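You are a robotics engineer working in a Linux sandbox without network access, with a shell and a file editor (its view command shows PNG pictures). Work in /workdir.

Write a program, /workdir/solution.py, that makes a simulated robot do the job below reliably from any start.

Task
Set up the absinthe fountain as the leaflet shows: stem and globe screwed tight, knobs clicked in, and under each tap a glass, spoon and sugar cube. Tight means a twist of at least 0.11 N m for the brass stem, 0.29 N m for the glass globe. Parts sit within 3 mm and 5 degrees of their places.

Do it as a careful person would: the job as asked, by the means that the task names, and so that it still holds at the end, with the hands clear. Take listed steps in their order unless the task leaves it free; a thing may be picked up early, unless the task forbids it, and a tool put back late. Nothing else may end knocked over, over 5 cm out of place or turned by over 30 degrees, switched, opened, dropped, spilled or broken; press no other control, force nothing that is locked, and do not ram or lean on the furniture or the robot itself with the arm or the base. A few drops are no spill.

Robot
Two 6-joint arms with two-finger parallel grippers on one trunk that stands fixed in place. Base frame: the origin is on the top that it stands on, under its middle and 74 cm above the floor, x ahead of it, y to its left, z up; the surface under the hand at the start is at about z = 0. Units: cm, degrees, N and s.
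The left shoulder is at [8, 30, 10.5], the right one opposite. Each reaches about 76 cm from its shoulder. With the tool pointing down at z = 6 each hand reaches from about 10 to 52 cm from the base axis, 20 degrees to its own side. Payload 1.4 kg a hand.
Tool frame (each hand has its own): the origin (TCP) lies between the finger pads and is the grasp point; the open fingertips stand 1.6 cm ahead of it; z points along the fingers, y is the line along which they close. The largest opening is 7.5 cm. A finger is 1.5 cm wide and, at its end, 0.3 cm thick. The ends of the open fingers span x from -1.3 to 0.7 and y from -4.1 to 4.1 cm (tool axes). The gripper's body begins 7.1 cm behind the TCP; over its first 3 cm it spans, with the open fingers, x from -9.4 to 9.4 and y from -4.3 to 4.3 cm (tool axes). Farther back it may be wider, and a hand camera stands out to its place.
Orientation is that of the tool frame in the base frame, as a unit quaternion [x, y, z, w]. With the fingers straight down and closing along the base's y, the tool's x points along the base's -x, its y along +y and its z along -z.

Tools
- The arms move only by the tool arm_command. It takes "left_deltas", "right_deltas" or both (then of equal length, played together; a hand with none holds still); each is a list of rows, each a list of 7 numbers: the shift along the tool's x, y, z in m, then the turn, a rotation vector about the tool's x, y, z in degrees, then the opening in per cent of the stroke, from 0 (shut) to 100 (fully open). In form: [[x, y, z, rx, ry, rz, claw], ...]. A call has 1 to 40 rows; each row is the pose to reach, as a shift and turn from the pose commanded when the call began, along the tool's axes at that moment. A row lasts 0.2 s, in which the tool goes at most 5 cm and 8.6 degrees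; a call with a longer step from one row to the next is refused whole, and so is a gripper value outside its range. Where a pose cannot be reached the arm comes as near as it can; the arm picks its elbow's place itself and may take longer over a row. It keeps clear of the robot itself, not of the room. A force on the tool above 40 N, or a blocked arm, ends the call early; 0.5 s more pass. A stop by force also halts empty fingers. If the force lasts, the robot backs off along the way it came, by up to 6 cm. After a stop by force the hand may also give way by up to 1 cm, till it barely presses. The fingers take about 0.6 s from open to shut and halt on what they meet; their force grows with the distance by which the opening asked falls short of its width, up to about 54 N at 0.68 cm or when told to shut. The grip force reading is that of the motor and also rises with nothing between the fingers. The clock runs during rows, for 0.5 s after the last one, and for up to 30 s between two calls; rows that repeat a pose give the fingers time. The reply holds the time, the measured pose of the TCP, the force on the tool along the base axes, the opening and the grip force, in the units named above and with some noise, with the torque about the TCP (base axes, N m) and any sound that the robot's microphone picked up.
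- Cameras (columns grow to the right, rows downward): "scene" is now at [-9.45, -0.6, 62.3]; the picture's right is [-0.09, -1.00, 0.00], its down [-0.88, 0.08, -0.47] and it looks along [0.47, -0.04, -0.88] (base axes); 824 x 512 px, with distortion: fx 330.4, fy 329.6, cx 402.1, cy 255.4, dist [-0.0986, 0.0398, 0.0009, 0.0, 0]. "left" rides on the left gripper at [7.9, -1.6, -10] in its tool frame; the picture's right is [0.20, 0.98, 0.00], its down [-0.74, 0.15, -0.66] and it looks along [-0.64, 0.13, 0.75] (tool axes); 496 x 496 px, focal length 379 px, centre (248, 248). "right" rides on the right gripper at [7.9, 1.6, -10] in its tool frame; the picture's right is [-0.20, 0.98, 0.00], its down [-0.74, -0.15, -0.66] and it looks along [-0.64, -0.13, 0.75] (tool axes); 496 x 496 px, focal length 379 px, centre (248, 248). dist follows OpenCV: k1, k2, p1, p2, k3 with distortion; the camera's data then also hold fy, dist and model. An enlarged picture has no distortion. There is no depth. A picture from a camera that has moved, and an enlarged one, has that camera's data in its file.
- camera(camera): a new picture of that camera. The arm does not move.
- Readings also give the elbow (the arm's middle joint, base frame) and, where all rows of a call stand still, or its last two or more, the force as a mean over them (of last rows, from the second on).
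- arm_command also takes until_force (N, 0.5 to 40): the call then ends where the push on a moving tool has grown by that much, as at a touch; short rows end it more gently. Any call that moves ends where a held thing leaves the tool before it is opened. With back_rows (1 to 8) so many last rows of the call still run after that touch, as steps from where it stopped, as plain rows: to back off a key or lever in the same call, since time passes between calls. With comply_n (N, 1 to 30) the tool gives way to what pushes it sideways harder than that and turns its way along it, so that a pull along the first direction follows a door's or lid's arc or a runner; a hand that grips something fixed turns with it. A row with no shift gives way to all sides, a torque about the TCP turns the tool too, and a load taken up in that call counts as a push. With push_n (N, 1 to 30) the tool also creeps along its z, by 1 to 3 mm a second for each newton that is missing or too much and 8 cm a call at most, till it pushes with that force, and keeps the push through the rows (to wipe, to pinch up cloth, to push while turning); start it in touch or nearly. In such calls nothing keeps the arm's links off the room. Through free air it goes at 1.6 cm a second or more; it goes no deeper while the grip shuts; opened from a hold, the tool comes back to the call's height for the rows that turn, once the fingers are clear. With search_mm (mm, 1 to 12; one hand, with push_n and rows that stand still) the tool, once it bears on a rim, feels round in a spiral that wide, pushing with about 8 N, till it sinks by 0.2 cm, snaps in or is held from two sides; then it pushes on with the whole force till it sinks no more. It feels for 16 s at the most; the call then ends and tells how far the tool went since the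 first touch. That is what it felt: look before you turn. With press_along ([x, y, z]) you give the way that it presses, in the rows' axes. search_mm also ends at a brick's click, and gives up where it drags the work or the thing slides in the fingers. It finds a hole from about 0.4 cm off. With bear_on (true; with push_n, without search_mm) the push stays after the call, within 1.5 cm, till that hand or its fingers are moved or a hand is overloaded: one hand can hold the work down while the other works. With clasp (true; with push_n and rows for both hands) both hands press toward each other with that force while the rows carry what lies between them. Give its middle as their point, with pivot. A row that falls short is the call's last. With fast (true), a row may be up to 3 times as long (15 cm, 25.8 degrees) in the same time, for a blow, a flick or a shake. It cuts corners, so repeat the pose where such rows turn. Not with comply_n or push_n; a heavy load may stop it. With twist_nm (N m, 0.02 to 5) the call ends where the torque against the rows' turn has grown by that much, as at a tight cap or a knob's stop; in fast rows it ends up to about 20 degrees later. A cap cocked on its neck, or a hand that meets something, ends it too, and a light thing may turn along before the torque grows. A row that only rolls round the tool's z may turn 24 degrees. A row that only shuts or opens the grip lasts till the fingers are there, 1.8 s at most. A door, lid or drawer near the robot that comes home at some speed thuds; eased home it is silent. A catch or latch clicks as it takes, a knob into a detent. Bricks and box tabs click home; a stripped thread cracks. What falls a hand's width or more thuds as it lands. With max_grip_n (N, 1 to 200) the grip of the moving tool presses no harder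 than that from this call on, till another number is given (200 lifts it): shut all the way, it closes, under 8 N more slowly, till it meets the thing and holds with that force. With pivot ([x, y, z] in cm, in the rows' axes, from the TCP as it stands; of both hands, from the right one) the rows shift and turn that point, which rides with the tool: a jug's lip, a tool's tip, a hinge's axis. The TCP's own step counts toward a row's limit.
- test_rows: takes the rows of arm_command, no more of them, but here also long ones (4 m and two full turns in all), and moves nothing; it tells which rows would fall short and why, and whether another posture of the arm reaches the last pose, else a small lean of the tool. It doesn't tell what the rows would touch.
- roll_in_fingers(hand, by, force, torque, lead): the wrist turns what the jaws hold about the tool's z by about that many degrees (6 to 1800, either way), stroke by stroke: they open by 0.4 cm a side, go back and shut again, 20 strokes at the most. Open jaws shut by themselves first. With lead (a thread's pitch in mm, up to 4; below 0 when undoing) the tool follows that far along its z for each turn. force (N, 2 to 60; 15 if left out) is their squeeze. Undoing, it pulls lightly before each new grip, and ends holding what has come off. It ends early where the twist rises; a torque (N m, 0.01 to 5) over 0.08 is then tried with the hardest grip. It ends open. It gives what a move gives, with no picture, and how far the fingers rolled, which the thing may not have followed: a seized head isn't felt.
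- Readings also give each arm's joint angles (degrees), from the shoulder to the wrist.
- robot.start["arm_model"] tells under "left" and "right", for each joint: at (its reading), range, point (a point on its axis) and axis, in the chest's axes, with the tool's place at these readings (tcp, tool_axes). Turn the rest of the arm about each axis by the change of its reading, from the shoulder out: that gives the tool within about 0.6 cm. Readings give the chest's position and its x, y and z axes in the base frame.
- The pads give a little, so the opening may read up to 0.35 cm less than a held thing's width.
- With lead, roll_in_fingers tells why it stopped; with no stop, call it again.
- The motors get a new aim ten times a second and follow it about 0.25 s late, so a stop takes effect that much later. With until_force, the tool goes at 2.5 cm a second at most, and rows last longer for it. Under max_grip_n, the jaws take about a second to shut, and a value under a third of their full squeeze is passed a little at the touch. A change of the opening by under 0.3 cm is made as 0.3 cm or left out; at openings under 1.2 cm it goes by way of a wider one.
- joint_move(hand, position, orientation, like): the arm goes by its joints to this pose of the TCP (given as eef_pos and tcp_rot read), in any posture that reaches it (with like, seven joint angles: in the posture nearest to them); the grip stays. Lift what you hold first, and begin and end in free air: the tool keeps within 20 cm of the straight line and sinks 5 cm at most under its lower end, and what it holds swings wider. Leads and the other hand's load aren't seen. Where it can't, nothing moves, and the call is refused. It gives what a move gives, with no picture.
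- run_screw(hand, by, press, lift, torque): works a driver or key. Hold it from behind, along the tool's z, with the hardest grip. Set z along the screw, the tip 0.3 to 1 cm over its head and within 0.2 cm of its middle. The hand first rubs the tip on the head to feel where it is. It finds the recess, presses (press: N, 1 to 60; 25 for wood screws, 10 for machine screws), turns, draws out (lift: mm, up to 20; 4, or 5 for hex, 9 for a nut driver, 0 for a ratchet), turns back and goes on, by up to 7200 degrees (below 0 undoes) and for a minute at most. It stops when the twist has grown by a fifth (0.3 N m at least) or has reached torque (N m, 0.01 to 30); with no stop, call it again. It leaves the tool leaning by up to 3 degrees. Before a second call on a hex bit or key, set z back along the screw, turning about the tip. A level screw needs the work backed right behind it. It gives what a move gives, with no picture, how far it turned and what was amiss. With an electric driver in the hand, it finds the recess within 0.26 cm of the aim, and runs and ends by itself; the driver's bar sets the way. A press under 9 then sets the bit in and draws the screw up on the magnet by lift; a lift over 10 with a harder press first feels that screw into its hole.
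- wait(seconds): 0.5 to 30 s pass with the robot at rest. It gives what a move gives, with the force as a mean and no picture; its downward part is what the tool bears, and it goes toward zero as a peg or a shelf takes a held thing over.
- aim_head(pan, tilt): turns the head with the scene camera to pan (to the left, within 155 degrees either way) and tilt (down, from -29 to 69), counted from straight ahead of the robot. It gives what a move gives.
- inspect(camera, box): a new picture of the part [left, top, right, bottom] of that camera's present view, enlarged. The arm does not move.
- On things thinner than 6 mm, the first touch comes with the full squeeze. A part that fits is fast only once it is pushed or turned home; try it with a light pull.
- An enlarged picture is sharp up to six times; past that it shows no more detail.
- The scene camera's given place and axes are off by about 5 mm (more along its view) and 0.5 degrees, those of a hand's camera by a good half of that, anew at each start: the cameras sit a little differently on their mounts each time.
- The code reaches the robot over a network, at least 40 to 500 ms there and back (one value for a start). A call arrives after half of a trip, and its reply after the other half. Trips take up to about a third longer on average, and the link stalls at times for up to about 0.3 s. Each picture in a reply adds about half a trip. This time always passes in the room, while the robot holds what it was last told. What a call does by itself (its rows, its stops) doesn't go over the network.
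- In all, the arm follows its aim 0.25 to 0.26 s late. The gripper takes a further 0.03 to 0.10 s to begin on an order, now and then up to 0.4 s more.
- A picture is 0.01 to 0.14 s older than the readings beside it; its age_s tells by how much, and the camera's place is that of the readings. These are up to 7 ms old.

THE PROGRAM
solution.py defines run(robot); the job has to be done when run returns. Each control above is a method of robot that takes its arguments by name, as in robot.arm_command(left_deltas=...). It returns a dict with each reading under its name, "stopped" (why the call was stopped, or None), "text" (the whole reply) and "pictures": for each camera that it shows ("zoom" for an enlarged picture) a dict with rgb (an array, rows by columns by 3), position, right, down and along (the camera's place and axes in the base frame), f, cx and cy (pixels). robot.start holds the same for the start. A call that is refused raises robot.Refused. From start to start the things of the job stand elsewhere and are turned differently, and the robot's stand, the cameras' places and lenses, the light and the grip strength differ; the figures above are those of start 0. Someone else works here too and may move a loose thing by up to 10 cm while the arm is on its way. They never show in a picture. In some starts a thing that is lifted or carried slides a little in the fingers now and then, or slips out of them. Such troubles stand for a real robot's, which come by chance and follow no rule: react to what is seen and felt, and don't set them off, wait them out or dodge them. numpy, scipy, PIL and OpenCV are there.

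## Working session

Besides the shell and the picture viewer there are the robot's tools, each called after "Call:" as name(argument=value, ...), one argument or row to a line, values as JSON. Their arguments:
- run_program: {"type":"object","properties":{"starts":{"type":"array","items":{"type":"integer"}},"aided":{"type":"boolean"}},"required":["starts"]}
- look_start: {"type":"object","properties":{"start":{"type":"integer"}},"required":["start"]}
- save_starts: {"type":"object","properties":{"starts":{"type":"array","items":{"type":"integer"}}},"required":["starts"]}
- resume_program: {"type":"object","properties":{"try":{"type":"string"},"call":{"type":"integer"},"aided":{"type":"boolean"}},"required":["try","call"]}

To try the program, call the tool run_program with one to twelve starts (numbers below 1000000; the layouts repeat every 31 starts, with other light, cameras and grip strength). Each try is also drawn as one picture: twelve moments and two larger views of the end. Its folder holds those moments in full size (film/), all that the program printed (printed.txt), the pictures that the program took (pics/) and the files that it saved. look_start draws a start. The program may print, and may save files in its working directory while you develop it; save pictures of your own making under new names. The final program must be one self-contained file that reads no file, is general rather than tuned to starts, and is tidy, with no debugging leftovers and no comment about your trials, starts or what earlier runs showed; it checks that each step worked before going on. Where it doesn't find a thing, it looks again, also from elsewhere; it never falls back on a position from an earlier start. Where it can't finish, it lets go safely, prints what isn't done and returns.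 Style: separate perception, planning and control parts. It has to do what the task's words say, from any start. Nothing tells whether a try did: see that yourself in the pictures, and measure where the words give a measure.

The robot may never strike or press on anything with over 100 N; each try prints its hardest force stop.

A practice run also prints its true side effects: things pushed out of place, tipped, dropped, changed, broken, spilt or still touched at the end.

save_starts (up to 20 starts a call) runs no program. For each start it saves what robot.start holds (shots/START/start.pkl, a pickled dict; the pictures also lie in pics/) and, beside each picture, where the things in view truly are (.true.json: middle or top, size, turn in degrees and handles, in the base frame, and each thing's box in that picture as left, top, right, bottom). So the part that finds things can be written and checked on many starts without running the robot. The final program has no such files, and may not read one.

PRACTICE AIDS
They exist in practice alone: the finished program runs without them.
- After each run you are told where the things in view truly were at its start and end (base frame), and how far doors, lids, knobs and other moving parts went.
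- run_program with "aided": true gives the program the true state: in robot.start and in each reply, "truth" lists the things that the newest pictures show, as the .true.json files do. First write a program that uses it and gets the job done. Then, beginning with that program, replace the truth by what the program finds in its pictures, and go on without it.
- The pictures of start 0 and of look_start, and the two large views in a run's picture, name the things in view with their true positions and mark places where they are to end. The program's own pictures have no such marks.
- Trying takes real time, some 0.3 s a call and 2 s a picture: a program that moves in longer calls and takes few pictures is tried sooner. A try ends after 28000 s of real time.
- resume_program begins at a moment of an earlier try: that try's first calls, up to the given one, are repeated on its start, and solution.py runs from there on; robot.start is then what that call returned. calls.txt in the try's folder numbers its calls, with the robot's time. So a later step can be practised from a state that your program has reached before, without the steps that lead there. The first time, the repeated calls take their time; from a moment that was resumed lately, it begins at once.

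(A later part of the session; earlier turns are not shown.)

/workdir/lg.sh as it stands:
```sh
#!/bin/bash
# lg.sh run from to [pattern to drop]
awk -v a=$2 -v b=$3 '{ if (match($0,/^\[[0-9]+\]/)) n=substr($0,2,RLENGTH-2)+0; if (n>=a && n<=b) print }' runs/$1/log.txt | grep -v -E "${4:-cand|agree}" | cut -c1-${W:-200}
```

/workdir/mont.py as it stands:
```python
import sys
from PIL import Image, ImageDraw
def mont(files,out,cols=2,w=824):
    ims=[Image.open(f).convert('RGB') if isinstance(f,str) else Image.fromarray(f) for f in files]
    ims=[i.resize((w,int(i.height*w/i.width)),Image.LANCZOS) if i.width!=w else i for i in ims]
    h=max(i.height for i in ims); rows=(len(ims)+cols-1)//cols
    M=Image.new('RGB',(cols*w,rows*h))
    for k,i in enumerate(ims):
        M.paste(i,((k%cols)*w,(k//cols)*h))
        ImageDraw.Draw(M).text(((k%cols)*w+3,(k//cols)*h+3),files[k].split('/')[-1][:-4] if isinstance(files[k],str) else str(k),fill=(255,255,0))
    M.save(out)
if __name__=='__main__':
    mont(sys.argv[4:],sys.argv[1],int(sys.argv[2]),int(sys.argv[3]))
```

```bash
cd /workdir && wc -l src/*.py && cat exp/why.py && cat dev.py | head -80 && W=170 ./lg.sh 066_start106 440 480 | head -80
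```

```text
    18 src/00_head.py
    99 src/10_geometry.py
   411 src/20_shapes.py
   405 src/30_vision.py
   175 src/35_search.py
   170 src/40_arm.py
   160 src/45_room.py
   319 src/47_grasps.py
   136 src/48_places.py
   214 src/50_rig.py
   185 src/52_scout.py
   418 src/55_hands.py
   349 src/60_job.py
    87 src/kin0.py
  3146 total
from dev import *
def why(space,grip,tools,lift,n=2):
    arm=space.arm; sh=tools.shape[:2]; tools=tools.reshape(-1,4,4); st=[(0,0,grip.opening),(0,lift,grip.width),(grip.back,0,grip.opening),(grip.back/2,0,grip.opening),(0,lift/2,grip.width)]
    qs=[arm.solve(shift(0,0,u)@tools@shift(0,0,-b)) for b,u,w in st]
    room=np.min([np.minimum(joint_room(q),81-np.abs(np.nan_to_num(q[:,4]))) for q in qs],0)
    ok=np.flatnonzero(room>1.6)
    if not len(ok): i=room.argmax(); print('    ',arm.name,'ik only: room %.1f'%room[i],divmod(int(i),sh[1]),[q[i].round() for q in qs[:3]]); return
    g=np.array([space.clearance(q[ok],s[2]) for q,s in zip(qs,st)])
    for k in np.argsort(-g.min(0))[:n]:
        i=ok[k]; j=g[:,k].argmin(); fr=[(Space(arm,[t]).clearance(qs[j][i],st[j][2])[0],t.kind) for t in space.things]; own=Space(arm,[]).clearance(qs[j][i],st[j][2])[0]
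        print('    ',arm.name,divmod(int(i),sh[1]),'room %.1f'%room[i],g[:,k],qs[j][i].round(),'own %.2f'%own,[(round(float(a),1),b) for a,b in fr if a<own-1e-3 and a<.6])
def why_held(J):
    arm=[a for a in J.rig.arms if a.held][0]; th=arm.held; print(th.kind,'grasp',inverse(th.frame.pose)[:3,3],lean(inverse(th.frame.pose)),'lean',lean(th.pose))
    for p in J.places:
        if p.kind==th.kind and not p.thing:
            g=p.goal(J.base); why(J.planner.space(arm,th),arm.grip,g.poses@inverse(th.frame.pose)[None,None],g.lift)
if __name__=='__main__':
    why_held(ck(sys.argv[1],sys.argv[2]))
"""development helpers: load the sources into one namespace"""
import glob, pickle, time, os, sys
import numpy as np
np.set_printoptions(precision=2,suppress=True,linewidth=200)
for _f in sorted(glob.glob('/workdir/src/[0-9]*.py')):
    exec(compile(open(_f).read(),_f,'exec'),globals())
from PIL import Image
from mont import mont
KIND={'marble base':'base','brass stem':'stem','brass crossarm':'crossarm','green tap knob':'knob','absinthe glass':'glass','glass globe':'globe','brass lid':'lid','slotted spoon':'spoon','sugar cube':'cube'}
def draw(view,things,others=(),scale=1,color=None):
    im=cv2.resize(view.rgb,None,fx=scale,fy=scale,interpolation=cv2.INTER_CUBIC)
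    for th in things:
        t=Trace(view,th,list(others)+list(things),400)
        if not len(t): continue
        for p,r in zip(view.project(t.points())[0]*scale-.5,t.rim):
            cv2.circle(im,(int(p[0]*16),int(p[1]*16)),12,color or ((0,255,255) if r else (255,0,255)),-1,cv2.LINE_AA,4)
    return im
def true_pose(t):
    k=KIND[t['name']]; c=np.array(t['centre'],float)
    if k in('stem','knob'): return None
    T=shift(c[0],c[1],c[2]-t['size'][2]/2 if t['foot_top_z'][0]>.2 else 0)@rot_z(t['yaw'])
    return T@shift(0,2.38,0) if k=='spoon' else T
import types; _m=types.ModuleType('sol'); sys.modules['sol']=_m
for _n,_v in list(globals().items()):
    if isinstance(_v,type): setattr(_m,_v.__name__,_v)
def crash(run,name='crash'): return pickle.load(open(f'/workdir/runs/{run}/{name}.pkl','rb'))[1]
def ck(run,name): return pickle.load(open(f'/workdir/runs/{run}/ck/{name}.pkl','rb'))[1]
[441]    fit 0.3s cube 0.70/0.72 mv 0.04,1.0; tool [-0.09  0.02  0.06  0.05  0.16  0.1 ]
[448]    width 1.55
[452]    fit 0.1s cube 0.77 mv 0.11,1.8;
[452]    fit 0.1s cube 0.00/0.77 mv 0.11,1.8; tool [-0.  0.  0.  0.  0. -0.]
[452]    fit 0.1s cube 0.77/0.00 mv 0.11,1.8; tool [-0.  0.  0.  0.  0. -0.]
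[452]     revise cube 0.59 seen 1.07   w 1.55
[452] carry left goal[19.  36.5 12.4]
[453] line_up left goal[19.  36.5 12.4] 0.70 
[455]    fit 0.1s cube 0.67 mv 0.08,0.2;
[455]    fit 0.6s base 0.67/0.79 mv 0.01,0.1; stem 0.78/0.69 mv 0.04,0.2; spoon 0.64/0.76 mv 0.01,0.1; cube 0.70/0.70 mv 0.20,0.5; tool [-0.03  0.03 -0.01  0.16 -0.28  0.
[455]     revise cube 0.71 seen 1.31   w 1.55
[462]    fit 0.1s cube 0.63 mv 0.06,0.1;
[462]    fit 0.9s base 0.67/0.81 mv 0.01,0.0; stem 0.79/0.70 mv 0.00,0.0; spoon 0.63/0.75 mv 0.01,0.1; cube 0.54/0.67 mv 0.18,0.3; tool [ 0.01  0.03 -0.02  0.16 -0.11  0.
[462]    fit 0.8s base 0.81/0.67 mv 0.01,0.0; stem 0.70/0.79 mv 0.00,0.0; spoon 0.75/0.63 mv 0.01,0.1; cube 0.66/0.54 mv 0.17,0.3; tool [ 0.01  0.03 -0.02  0.16 -0.11  0.
[462]     revise cube 0.62 seen 1.31   w 1.55
[462] lower left goal[19.  36.5 12.4] 0.10
[464] let_go left
[468]    fit 1.6s base 0.73/0.82 mv 0.02,0.1; stem 0.68/0.70 mv 0.02,0.0; glass 0.71/0.00 mv 0.03,0.1; glass 0.64/0.72 mv 0.02,0.1; spoon 0.81/0.00 mv 0.05,0.1; spoon 0.6
[468]     revise stem 0.70 seen 1.43 MOVED 0.00,0.0 
[468]     revise glass 0.71 seen 0.81 MOVED 0.01,0.0 
[468]     revise glass 0.69 seen 1.55 MOVED 0.00,0.0 
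[468]     revise spoon 0.80 seen 0.84 MOVED 0.01,0.0 
[468]     revise spoon 0.74 seen 1.59 MOVED 0.03,0.1 
[468]     revise cube 0.63 seen 1.00 MOVED 0.01,0.1 
[468]     revise cube 0.59 seen 1.88 MOVED 0.01,0.0 
[468]
        REVIEW
        stem [ 0.04 -0.02 -0.  ]0.2
        glass [ 0.04 -0.01 -0.  ]0.2
        glass [ 0.01  0.03 -0.  ]0.0
        spoon [ 0.04 -0.02  0.02]0.3
        spoon [0.06 0.   0.03]0.2
        cube [-0.01 -0.08  0.  ]0.1
        cube [0.   0.07 0.  ]1.5
[468] park left
[470]    fit 1.0s base 0.72 mv 0.02,0.1; stem 0.69 mv 0.04,0.1; glass 0.70 mv 0.03,0.0; glass 0.65 mv 0.02,0.1; spoon 0.81 mv 0.03,0.1; spoon 0.76 mv 0.03,0.1; cube 0.63 
[470]     revise stem 0.70 seen 1.00 MOVED 0.00,0.0 
[470]     revise glass 0.72 seen 0.81 MOVED 0.00,0.0 
[470]     revise glass 0.66 seen 0.78 MOVED 0.00,0.0 
[470]     revise spoon 0.81 seen 0.84 MOVED 0.01,0.0 
[470]     revise spoon 0.76 seen 0.83 MOVED 0.00,0.0 
[470]     revise cube 0.65 seen 1.00 MOVED 0.00,0.0 
[470]     revise cube 0.65 seen 1.00 MOVED 0.00,0.0 
[470]
        REVIEW
        stem [ 0.04 -0.02  0.03]0.2
        glass [ 0.06 -0.02 -0.  ]0.3
        glass [ 0.01  0.03 -0.  ]0.0
        spoon [ 0.05 -0.03  0.02]0.2
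        spoon [ 0.08 -0.    0.03]0.2
        cube [ 0.  -0.1  0. ]0.1
        cube [0.06 0.04 0.  ]1.3
[470] == PLACE crossarm cpu 215
[472]   ^ at fill>insert>bring
[472] SETBACK no way was found to bring the crossarm to its place
[472] == PLACE crossarm cpu 216
[474]   ^ at fill>insert>bring
[474] SETBACK no way was found to bring the crossarm to its place
[474] == PLACE crossarm cpu 217
[476]   ^ at fill>insert>bring
[476] SETBACK no way was found to bring the crossarm to its place
[476] == PLACE crossarm cpu 218
[478]   ^ at fill>insert>bring
[478] SETBACK no way was found to bring the crossarm to its place
[478] == PLACE crossarm cpu 219
[480]   ^ at fill>insert>bring
[480] SETBACK no way was found to bring the crossarm to its place
[480] == PLACE crossarm cpu 220
```

```bash
cd /workdir && cat src/47_grasps.py src/48_places.py
```

```text
# ------------------------------------------------------------------------------------------------
# Planning: grasps and stops
# ------------------------------------------------------------------------------------------------

LENS = (7.9, 0, -10)   # about where a hand's camera is, in the tool frame
LIFT = 2.0   # a thing is lifted and lowered by this much straight up


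class Grip:
    """A family of grasps on one kind of thing: tool poses in the thing's frame.

    A spot is a point of the thing and how far ahead of the grasp point it lies. Tilts count from
    fingers that point down the thing's axis. Each row of `poses` is one grasp, repeated for all the
    thing's like turns. The open hand comes and goes by `back`. A grip that is not `firm` only
    serves to move a thing about on the table. In a `flat` one the pads square the thing up. For a
    thin thing the fingertips go farther by `press`, to bear on what it lies on.
    """

    def __init__(self, kind, width, force, spots, tilts, best_tilt, ways=(np.eye(4),), spare=0.9, back=3.5,
                 firm=True, flat=False, press=0):
        self.width, self.force, self.opening = width, force, min(OPENING, width + 2 * spare)
        self.back, self.firm, self.flat, self.press = back, firm, flat, press
        shut, opened = finger_balls(width), np.vstack([finger_balls(self.opening), hand_balls(1)])
        poses, costs = [], []
        for (rank, (spot, depth)), tilt, way in itertools.product(enumerate(spots), tilts, ways):
            pose = shift(*spot) @ way @ rot_y(180 - tilt) @ shift(0, 0, -depth)
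            gaps = [(SHAPES[kind].distance(apply(pose, b[:, :3])) - b[:, 3]).min() for b in (shut, opened)]
            if (gaps[0] > -0.1 or not firm) and gaps[1] > 0.2:
                hidden = hidden_by([Thing("fingers", Frame(pose), fingers_shape(width))], SHAPES[kind].skin,
                                   apply(pose, LENS)).mean()
                poses.append(TURNS[kind] @ pose)
                awkward = min(abs(tilt - best_tilt) / 30, 1.5) + 0.5 * rank
                costs.append(awkward + 3 * hidden + 4 * (not firm) + 20 * press)
        self.poses, self.costs = np.array(poses), np.array(costs)


def on_axis(*spots):
    return [((0, 0, height), depth) for height, depth in spots]


SIDEWAYS = (54, 62, 70, 78, 86, 98, 112, 126, -72, -84, -96, -110, -124)
ACROSS = rot_z([90, 270])
GRIPS = {
    "stem": [Grip("stem", 2.44, 50, on_axis((6.8, 0.55), (8.8, 0.55)), SIDEWAYS, 64, back=4.5),
             Grip("stem", 2.44, 50, on_axis((7.3, 1.15)), (*range(45, 150, 15), *range(-135, -40, 15)), 90,
                  spare=0.65, firm=False)],
    "glass": [Grip("glass", 5.8, 18, on_axis((9.0, 0)), (-15, 0, 12, 24, 36, 48, 60, 74, 88, -60, -74, -88), 20,
                   back=4.5),
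              Grip("glass", 4.55, 18, on_axis((5.5, 0.3)), (75, 95, 115, -85, -105), 90, spare=1, back=4.5,
                   firm=False)],
    "spoon": [Grip("spoon", 1.0, 25, [((0, -6.9, 0.1), 0.8)], (-36, -24, -12, 0, 12, 24, 33, 42), 10, ACROSS, 0.8, 2.5),
              *(Grip("spoon", width, 25, [((0, y, 0.1), depth) for depth in (1.3, 1.75)], (-12, 0, 12), 0, ACROSS,
                     0.7, 2.5, firm, press=0.35) for width, y, firm in ((1.0, -6.9, True), (3.3, 0, False)))],
    "cube": [Grip("cube", 1.6, 10, on_axis((1.05, 1.1), (1.15, 1.25)), (-15, 0, 12, 24, 34, 44, 52, 60, 68), 5,
                  spare=0.55, back=2.5, flat=True)],
    "crossarm": [Grip("crossarm", 3.3, 40, on_axis((1.9, 0.3), (2.5, 1.1)), (10, 24, 34, 43, 50), 35,
                      rot_z(range(0, 180, 15)))],
    "knob": [Grip("knob", 1.76, 50, on_axis((2.7, 1.05), (2.7, 1.28)), SIDEWAYS, 62, spare=0.7, back=3),
             Grip("knob", 1.9, 20, on_axis((2.7, 1.28)), (75, 100, 128), 90, rot_x([-30, 30, 150, 210]), 1.0, 3, False),
             Grip("knob", 3.6, 20, on_axis((1.8, 1.28)), (75, 100, 128), 90, rot_x([-90, 90]), 0.7, 3, False)],
    "globe": [Grip("globe", 5.4, 40, on_axis((10.5, 0.5)), (15, 40, 50, 60, 70, 80, 90, -70, -90), 62, back=4.5)],
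    "lid": [Grip("lid", 1.56, 35, on_axis((3.15, 0.95), (3.3, 1.2)), (0, 20, 40, 48, 52, 56), 50, back=2.5)],
}
TWISTS = {
    "stem": Grip("stem", 2.44, 50, on_axis((6.8, 0.3), (8.8, 0.3)), (36, 44, 52, 60, 70, 80), 55, back=4),
    "globe": Grip("globe", 5.4, 40, on_axis((10.5, 0.3)), (40, 48, 56, 64, 72, 80), 60, back=4),
}
HOVER = 0.5
PUSH = Grip("knob", 0, 30, on_axis((KNOB_HEIGHT + HOVER, 1.6)), range(-28, 44, 4), 0, spare=0, back=2.5)


def pose_costs(space, grip, tools, lift, caution=0):
    """What it costs to take or leave a thing with the tool at these poses; infinite where it can't.

    A caution of 1 widens the margins, and one of -1 narrows them.
    """
    shape, tools, least_room = tools.shape[:-2], tools.reshape(-1, 4, 4), 2.5 + 2 * caution
    stages = [(0, 0, grip.opening, 0.08), (0, lift, grip.width, 0.5), (grip.back, 0, grip.opening, 0.5),
              (grip.back / 2, 0, grip.opening, 0.2), (0, lift / 2, grip.width, 0.2)]
    balls = np.vstack([finger_balls(grip.opening)[:8], hand_balls(space.arm.side)[[0, 3, -1]]])
    above = (tools[:, 2, :3] @ balls[:, :3].T + tools[:, 2, 3:] > balls[:, 3] - 0.1).all(1)
    alive = np.flatnonzero(above & (grip.firm | (tools[:, 2, 3] < GLASS_HEIGHT - 1)))
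    costs = np.zeros(len(tools))
    for check in (False, True):
        for back, up, width, needed in stages if check else stages[:3]:
            q = space.arm.solve(shift(0, 0, up) @ tools[alive] @ shift(0, 0, -back))
            room = np.minimum(space.arm.room(q) if check else joint_room(q), 81 - np.abs(q[:, 4]))
            alive, q, room = alive[room > least_room], q[room > least_room], room[room > least_room]
            if check and len(alive):
                gaps = space.clearance(q, width)
                spare = np.maximum(gaps - needed - caution * (0.1 + 0.4 * needed), 0)
                costs[alive] += 2 / room + (q[:, 4] / 170) ** 2 + 0.25 * np.maximum(2 - gaps, 0) + 0.2 / (spare + 0.25)
                costs[alive] += sum(2 * np.exp(-(norm((q - bad) * EFFORT) / 7) ** 2) for bad in space.arm.mishaps)
                alive = alive[spare > 0]
    result = np.full(len(tools), np.inf)
    result[alive] = costs[alive]
    return result.reshape(shape)


class Goal:
    """Where a thing is to go: equally good poses, on the base if one is given, each with a cost.

    The thing comes straight down from `lift` above.
    """

    def __init__(self, poses, base=None, lift=LIFT, costs=0):
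        self.local, self.base, self.lift = np.reshape(poses, (-1, 4, 4)), base, lift
        self.costs = np.broadcast_to(costs, len(self.local))

    @property
    def poses(self):
        return self.local if self.base is None else self.base.pose @ self.local

    @property
    def pose(self):
        return self.poses[0]

    def only(self, index):
        return Goal(self.local[index], self.base, self.lift)


Hold = collections.namedtuple("Hold", "arm grip grasp")
Route = collections.namedtuple("Route", "cost hold first_stop")


def cheapest_chain(first, last, holding, links, detour):
    """The cheapest run of holds that changes at up to three stops: its cost, first hold and stops."""
    reached, trail, best = first, [], (np.inf, None, [])
    for _ in range(3):
        arrivals = reached + links
        departures = (arrivals.min(1) + detour)[:, None] + links + holding
        trail.append((arrivals.argmin(1), departures.argmin(0)))
        reached = departures.min(0)
        if (reached + last).min() < best[0]:
            hold, halts = (reached + last).argmin(), []
            for came_with, halted_at in reversed(trail):
                halts.insert(0, halted_at[hold])
                hold = came_with[halts[0]]
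            best = (reached + last).min(), hold, halts
    return best


class Planner:
    """Finds how a thing gets to its goal: with which arm and grasp, and by which stops on the table."""

    def __init__(self, arms, things, eye):
        self.arms, self.things, self.eye = arms, things, eye
        self.spots, self.table = np.zeros((0, 2)), np.zeros((0, 2))
        self.fences, self.caution = [UNSEEN], 0

    def mark_out(self):
        """Takes the table to lie between the parts seen so far, and keeps the arms from going far beyond them."""
        self.spots = np.vstack([self.spots] + [t.corners()[:, :2] for t in self.things if t.kind in PARTS | FLOORS])
        sides = ConvexHull(self.spots).equations
        grid = np.array(list(itertools.product(np.arange(14, 52, 4.0), np.arange(*REACH[:, 1], 4.0))))
        self.table = grid[(grid @ sides[:, :2].T + sides[:, 2]).max(1) < 1]
        right, left = self.spots[:, 1].min(), self.spots[:, 1].max()
        known = [right, left] + [thing.position[1] for thing in self.things if thing.kind in BULK]
        self.fences = [fence((REACH[1, 0], 200), (-200, 200)), fence((-200, -28), (-200, 200)),
                       fence((-200, 200), (-200, min(right - 30, -62))), fence((-200, 200), (max(left + 30, 62), 200)),
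                       flank((-200, min(known) - 10)), flank((max(known) + 10, 200))]

    def imagine(self, gone=(), added=(), caution=None):
        """A planner for the table as it will be without some things and with others."""
        planner = copy.copy(self)
        planner.things = [thing for thing in self.things if thing not in gone] + list(added)
        planner.caution = self.caution if caution is None else caution
        return planner

    def space(self, arm, without=None, other_parked=True):
        """The arm's free space. What rides on a thing is left out with it."""
        other = self.arms[arm is self.arms[0]]
        things = [thing for thing in self.things if not (without and thing.frame.rides_on(without.frame))]
        things += [Thing(thing.kind, thing.frame, BULK[thing.kind]) for thing in things if thing.kind in BULK]
        things += [other.guard] + (other.parked_body() if other_parked else other.body())
        return Space(arm, things + self.fences)

    def viewpoints(self, arm, point, thing=None):
        """Postures in which a hand's camera looks down at a point, on a thing or not, the handiest first."""
        random, count = np.random.default_rng(0), 8000
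        tools = (rot_z(random.uniform(-180, 180, count)) @ rot_y(random.uniform(130, 205, count))
                 @ rot_z(random.normal(0, 20, count)))
        sight = tools[:, :3, :3] @ arm.mount[:3, :3] @ unit([0, -0.33, 1])
        reach = random.uniform(24, 55, count)
        eyes = point - reach[:, None] * sight
        tools[:, :3, 3] = eyes - tools[:, :3, :3] @ arm.mount[:3, 3]
        q = arm.solve(tools)
        blockers = [other for other in self.things if thing and other is not thing and not other.holds(point)]
        blockers += [each.pedestal for each in self.arms]
        good = (arm.room(q) > 6) & (sight[:, 2] < -0.3) & ~hidden_by(blockers, eyes, point)
        q, gaps = q[good], self.space(arm).clearance(q[good], OPENING)
        costs = reach[good] + 20 * sight[good, 2] - 6 * gaps
        return q[gaps > 2][np.argsort(costs[gaps > 2])[:60]]

    def vantage(self, point, thing=None):
        """The arm that best looks at a point, and its viewpoints."""
        options = {arm: self.viewpoints(arm, point, thing)[:30] for arm in self.arms}
        arm = max(options, key=lambda arm: len(options[arm]) - 0.2 * norm(arm.foot[:3, 3] - point))
        return arm, options[arm]

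    def landmark(self, arm):
        """The thing by which an arm is best calibrated, the base before all, and viewpoints on it."""
        things = [thing for kind in ("base", "crossarm", "stem", "glass", "spoon", "lid", "globe")
                  for thing in self.things if thing.kind == kind and not any(a.held is thing for a in self.arms)]
        options = [(thing, self.viewpoints(arm, thing.middle)) for thing in things]
        return max(options, key=lambda option: min(len(option[1]), 20))

    def goal_costs(self, space, grip, goal, grasps, in_hand=False):
        """The cost of each grasp (rows) at each of a goal's poses (columns)."""
        tools = goal.poses @ grasps[:, None]
        costs = pose_costs(space, grip, tools, goal.lift, -1 if in_hand else self.caution) + goal.costs
        good = np.isfinite(costs)
        if good.any() and goal.base:
            costs[good] += 1.5 * space.shades(space.arm.solve(tools[good]), goal.pose[:3, 3], self.eye)
            costs[good] += 2 * space.blinds(shift(0, 0, 0.7) @ tools[good])
        return costs if grip.firm or not goal.base else costs + np.inf

    def stops(self, thing, goal):
        """Poses in which a thing could be set down on the way, the handiest first, and their costs.

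        A held thing can also go back to where it was taken from.
        """
        others = [other for other in self.things if other is not thing]
        if thing.kind == "spoon":
            poses = [other.pose @ perch for other in others if lean(other.pose) < 5
                     for perch in PERCHES.get(other.kind, ())]
            others, margin = [other for other in others if other.kind not in PERCHES], 0.8
        else:
            attitudes = RESTS[thing.kind][:1]
            attitudes += [rest for rest in RESTS[thing.kind][1:] if abs(lean(rest) - lean(thing.pose)) < 20]
            turned = [rot_z(yaw) @ attitude for attitude in attitudes
                      for yaw in range(0, 360 // len(TURNS[thing.kind]) if lean(attitude) < 1 else 360, 30)]
            poses = shift(*self.table.T, 0)[:, None] @ np.array(turned)
            others, margin = others + [POLE] + [arm.guard for arm in self.arms], 2.5
        poses = np.reshape(poses, (-1, 4, 4))
        outline = thing.shape.skin[::len(thing.shape.skin) // 30 + 1]
        poses = poses[distances(others, apply(poses, outline), np.zeros(len(outline)), -FAR) > margin]
        costs = 5 + 0.02 * (norm(poses[:, :3, 3] - thing.position) + norm(poses[:, :3, 3] - goal.pose[:3, 3]))
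        order = np.argsort(costs + np.random.default_rng(0).exponential(1.5, len(costs)))
        sources = np.reshape([arm.source for arm in self.arms if arm.held is thing], (-1, 4, 4))
        return np.vstack([sources, poses[order]]), np.append([6] * len(sources), costs[order])

    def route(self, thing, goal, by_stops=True):
        """The best way to the goal from the table or from the hand that holds the thing, or None."""
        spaces = {arm: self.space(arm, thing) for arm in self.arms}
        held = next((Hold(arm, arm.grip, inverse(thing.frame.pose)) for arm in self.arms if arm.held is thing), None)
        families = [(arm, grip, grip.poses[:, 0], False) for arm in self.arms for grip in GRIPS[thing.kind]]
        holding = np.concatenate([grip.costs for _, grip, *_ in families])
        holds, first = [], []
        for arm, grip, *_ in families:
            costs = pose_costs(spaces[arm], grip, thing.pose @ grip.poses, LIFT, self.caution) + (np.inf if held else 0)
            holds += [Hold(arm, grip, row[turn]) for row, turn in zip(grip.poses, costs.argmin(1))]
            first += list(costs.min(1) + grip.costs)
        if held:
            families.append((held.arm, held.grip, held.grasp[None], True))
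            holds, first, holding = holds + [held], first + [0], np.append(holding, np.inf)

        def leaving(where):
            return np.concatenate([self.goal_costs(spaces[arm], grip, where, grasps, in_hand)
                                   for arm, grip, grasps, in_hand in families])

        first, last = np.array(first), leaving(goal).min(1)
        if np.isfinite(first + last).any():
            return Route((first + last).min(), holds[(first + last).argmin()], goal)
        if not by_stops or np.isinf(first).all() or np.isinf(last).all():
            return None
        (stops, detours), turns = self.stops(thing, goal), TURNS[thing.kind]
        links, cost = np.zeros((0, len(holds))), np.inf
        while len(links) < min(len(stops), 600):
            costs = leaving(Goal(stops[len(links):len(links) + 40, None] @ turns))
            links = np.vstack([links, costs.reshape(len(holds), -1, len(turns)).min(2).T])
            cost, hold, halts = cheapest_chain(first, last, holding, links, detours[:len(links)])
            if np.isfinite(cost) and len(links) >= 120 * len(halts) - 40:
                break
        return Route(cost, holds[hold], Goal(stops[halts[0]] @ turns)) if np.isfinite(cost) else None

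    def hold(self, thing, grip):
        """The handiest hold on a thing that is to stay about where it is, and its cost."""
        best = np.inf, None
        for arm in self.arms:
            costs = pose_costs(self.space(arm, thing), grip, thing.pose @ grip.poses, 0.7) + grip.costs[:, None]
            if costs.min() < best[0]:
                best = costs.min(), Hold(arm, grip, grip.poses.reshape(-1, 4, 4)[costs.argmin()])
        return best

    def staging(self, thing, goal, present):
        """Poses on the table, free now as well, from which a thing will get to its goal in one go."""
        both = self.imagine(added=[other for other in present.things if other not in self.things])
        others = self.imagine([thing])
        handy = (pose for pose in both.stops(thing, goal)[0][:300]
                 if others.route(Thing(thing.kind, Frame(pose)), goal, False))
        return np.array(list(itertools.islice(handy, 20)))

    def stroke(self, thing):
        """The best hold to turn an upright part clockwise, or None, and by how many degrees at a time."""
        grip, best = TWISTS[thing.kind], (np.inf, None, 0)
        for arm in self.arms:
            costs = pose_costs(self.space(arm, thing), grip, thing.pose @ grip.poses, 0.4)
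            worst = np.maximum.accumulate([np.roll(costs, steps, 1) for steps in range(11)])[3:]
            total = worst + grip.costs[:, None] + 30 / np.arange(3, 11)[:, None, None]
            steps, row, turn = np.unravel_index(total.argmin(), total.shape)
            if total.min() < best[0]:
                best = total.min(), Hold(arm, grip, grip.poses[row, turn]), 10 * (steps + 3)
        return best[1:]

    def push(self, knob):
        """The hold in which pushing a knob strains the wrist least, or None. Fingertips on top serve best."""
        best = np.inf, None
        for arm, grip in itertools.product(self.arms, (PUSH, GRIPS["knob"][0])):
            grasps = grip.poses.reshape(-1, 4, 4)
            costs = pose_costs(self.space(arm, None if grip is PUSH else knob), grip, knob.pose @ grasps, 0.5)
            q = arm.solve(knob.pose @ grasps)
            pressing = arm.pressing(q, knob.position, 18)
            costs += np.abs(pressing - q).max(1) / 2 + (-joint_room(pressing)).clip(0) + 5 * (grip is not PUSH)
            if costs.min() < best[0]:
                best = costs.min(), Hold(arm, grip, grasps[costs.argmin()])
        return best[1]


# ------------------------------------------------------------------------------------------------
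# Planning: the leaflet's places, and which part goes to which
# ------------------------------------------------------------------------------------------------

RIM = SLAB_TOP + GLASS_HEIGHT
HUB_SEAT = BOSS_TOP + STEM_COLLAR
GLOBE_SEAT = HUB_SEAT + HUB_HEIGHT

SCREWED = {"stem": 0.3, "globe": 0.5}   # twists to be read at the wrist in N m, with room for its friction

# How a part in its place may be off: along and about its own axes.
ON_PIN, ON_LEVEL = (0.02, 0.02, 0.25, 0.15, 0.15, 0.01), (0.25, 0.25, 0.02, 0.2, 0.2, 4)
FREEDOM = {"stem": ON_PIN, "glass": ON_LEVEL, "spoon": ON_LEVEL, "cube": ON_LEVEL, "knob": ON_PIN, "globe": ON_PIN,
           "crossarm": (0.02, 0.02, 0.2, 0.3, 0.3, 3), "lid": (0.15, 0.15, 0.15, 3, 3, 0.01)}


class Place:
    """A part's pose in the base's frame, the place that it rests on, and the thing that is in it.

    The part is lowered from `lift` above its goal, which lies `proud` above the pose.
    """

    def __init__(self, kind, x, z, lift, under=None, proud=0.0):
        self.kind, self.pose, self.lift, self.under, self.proud = kind, shift(x, 0, z), lift, under, proud
        self.thing, self.done = None, False

    def carrier(self, base):
        """The thing that the part is measured from, and its pose in that thing's frame."""
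        if self.kind in ("knob", "lid") and self.under.thing:
            return self.under.thing, inverse(self.under.pose) @ self.pose
        return base, self.pose

    def drift(self, base):
        """For a spoon or a cube: how far the part under it stands from its own place, discounted for noise."""
        if self.kind not in ("spoon", "cube") or not self.under.thing:
            return np.zeros(3)
        return (inverse(base.pose) @ self.under.thing.pose - self.under.pose)[:3, 3] * [0.7, 0.7, 0]

    def goal(self, base):
        """The part goes halfway with the drift. The lid may come in aslant: a hand hardly points down so high up."""
        carrier, pose = self.carrier(base)
        pose = shift(*self.drift(base) / 2) @ pose
        leans = np.array([0, 6, 12] if self.kind == "lid" else [0])[:, None]
        raised = pose @ shift(0, 0, self.proud + SHAPES[self.kind].bounds[1, 0] * np.sin(np.radians(leans)))
        turns = TURNS[self.kind]
        return Goal(raised @ turns @ rot_y(-leans), carrier, self.lift, np.repeat(0.4 * leans, len(turns)))

    def seat(self, thing, base, height=0.0):
        """Says that a thing is in this place, or so much above it."""
        carrier, pose = self.carrier(base)
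        self.thing, thing.frame.parent = thing, carrier.frame
        thing.frame.reset(shift(0, 0, height) @ pose, FREEDOM[self.kind])

    def error(self, base):
        """How far the part is from its place, with the drift or without, in cm and degrees."""
        carrier, pose = self.carrier(base)
        return max(misfit(self.kind, self.thing.pose, carrier.pose @ shift(*drift) @ pose)
                   for drift in (np.zeros(3), self.drift(base)))

    def is_right(self, base, places):
        """Stricter while a part is easy to get at. The crossarm is swung straight once its knobs are in."""
        distance, angle = self.error(base)
        later = [place for place in places[places.index(self):] if place.thing and place.kind != self.kind]
        borne = sum(place.done for place in places if place.under is self)
        limit = (4.5, 4.5, 1.2, 2.0)[borne] if self.kind == "crossarm" else 3.5
        return distance < (0.25 if later or self.kind in SCREWED else 0.2) and angle < limit


def leaflet_places():
    """The places in the order of the leaflet's steps."""
    stem = Place("stem", 0, BOSS_TOP, 2.3, proud=0.35)
    glasses = [Place("glass", x, SLAB_TOP, 2) for x in (-RING_X, RING_X)]
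    spoons = [Place("spoon", glass.pose[0, 3], RIM, 1.5, glass) for glass in glasses]
    cubes = [Place("cube", spoon.pose[0, 3], RIM + SPOON_THICKNESS, 1.5, spoon) for spoon in spoons]
    crossarm = Place("crossarm", 0, HUB_SEAT, 5.3, stem)
    knobs = [Place("knob", x, HUB_SEAT + SOCKET_TOP - KNOB_PIN, 2.6, crossarm) for x in (-SOCKET_X, SOCKET_X)]
    globe = Place("globe", 0, GLOBE_SEAT, 2, crossarm, proud=0.3)
    lid = Place("lid", 0, GLOBE_SEAT + GLOBE_HEIGHT - LID_PLUG, 2, globe)
    return [stem, *glasses, *spoons, *cubes, crossarm, *knobs, globe, lid]


Rehearsal = collections.namedtuple("Rehearsal", "cost thing place stuck after")


def rehearse(planner, base, things, places):
    """Tries in the mind each order in which like things may go to their places, and returns the best.

    It tells which thing goes first and where, which get stuck, and how the table is afterward.
    """
    for by_stops in (False, True):
        options = []
        for ordered, filled in itertools.product(*map(itertools.permutations, (things, places))):
            cost, stuck, ahead = 0, [], planner
            for thing, place in zip(ordered, filled):
                route = ahead.route(thing, place.goal(base), by_stops)
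                cost += route.cost if route else 60 + 10 * (thing is ordered[0])
                stuck += [] if route else [(thing, place, ahead)]
                ahead = ahead.imagine([thing], [Thing(thing.kind, Frame(base.pose @ place.pose))])
            options.append(Rehearsal(cost, ordered[0], filled[0], stuck, ahead))
        best = min(options, key=lambda option: option.cost)
        if not best.stuck:
            break
    return best


def foresee(planner, base, things, places):
    """Rehearses the rest of the job with wide margins: what it costs, and which things get stuck."""
    planner, cost, stuck = planner.imagine(caution=1), 0, []
    for kind, group in itertools.groupby(places, lambda place: place.kind):
        like = [thing for thing in things if thing.kind == kind]
        if like:
            step = rehearse(planner, base, like, list(group))
            planner, cost, stuck = step.after, cost + step.cost, stuck + step.stuck
    return cost, stuck


def hemmed_in(planner, base, things, places):
    """The things that the half-built fountain will put out of reach, each with better spots for it.

    The spoons' handles may point to either side; while none is laid, the better side is taken.
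    """
    spoons = [place for place in places if place.kind == "spoon"]
    options = []
    for _ in range(2 if len(spoons) == 2 else 1):
        for place in spoons if len(spoons) == 2 else ():
            place.pose = place.pose @ rot_z(180)
        options.append((*foresee(planner, base, things, places), [place.pose for place in spoons]))
    _, stuck, poses = min(options, key=lambda option: option[0])
    for place, pose in zip(spoons, poses):
        place.pose = pose
    for thing, place, ahead in stuck:
        spots = ahead.staging(thing, place.goal(base), planner) if thing.kind != "spoon" else []
        if len(spots):
            yield thing, Goal(spots[:, None] @ TURNS[thing.kind])
```

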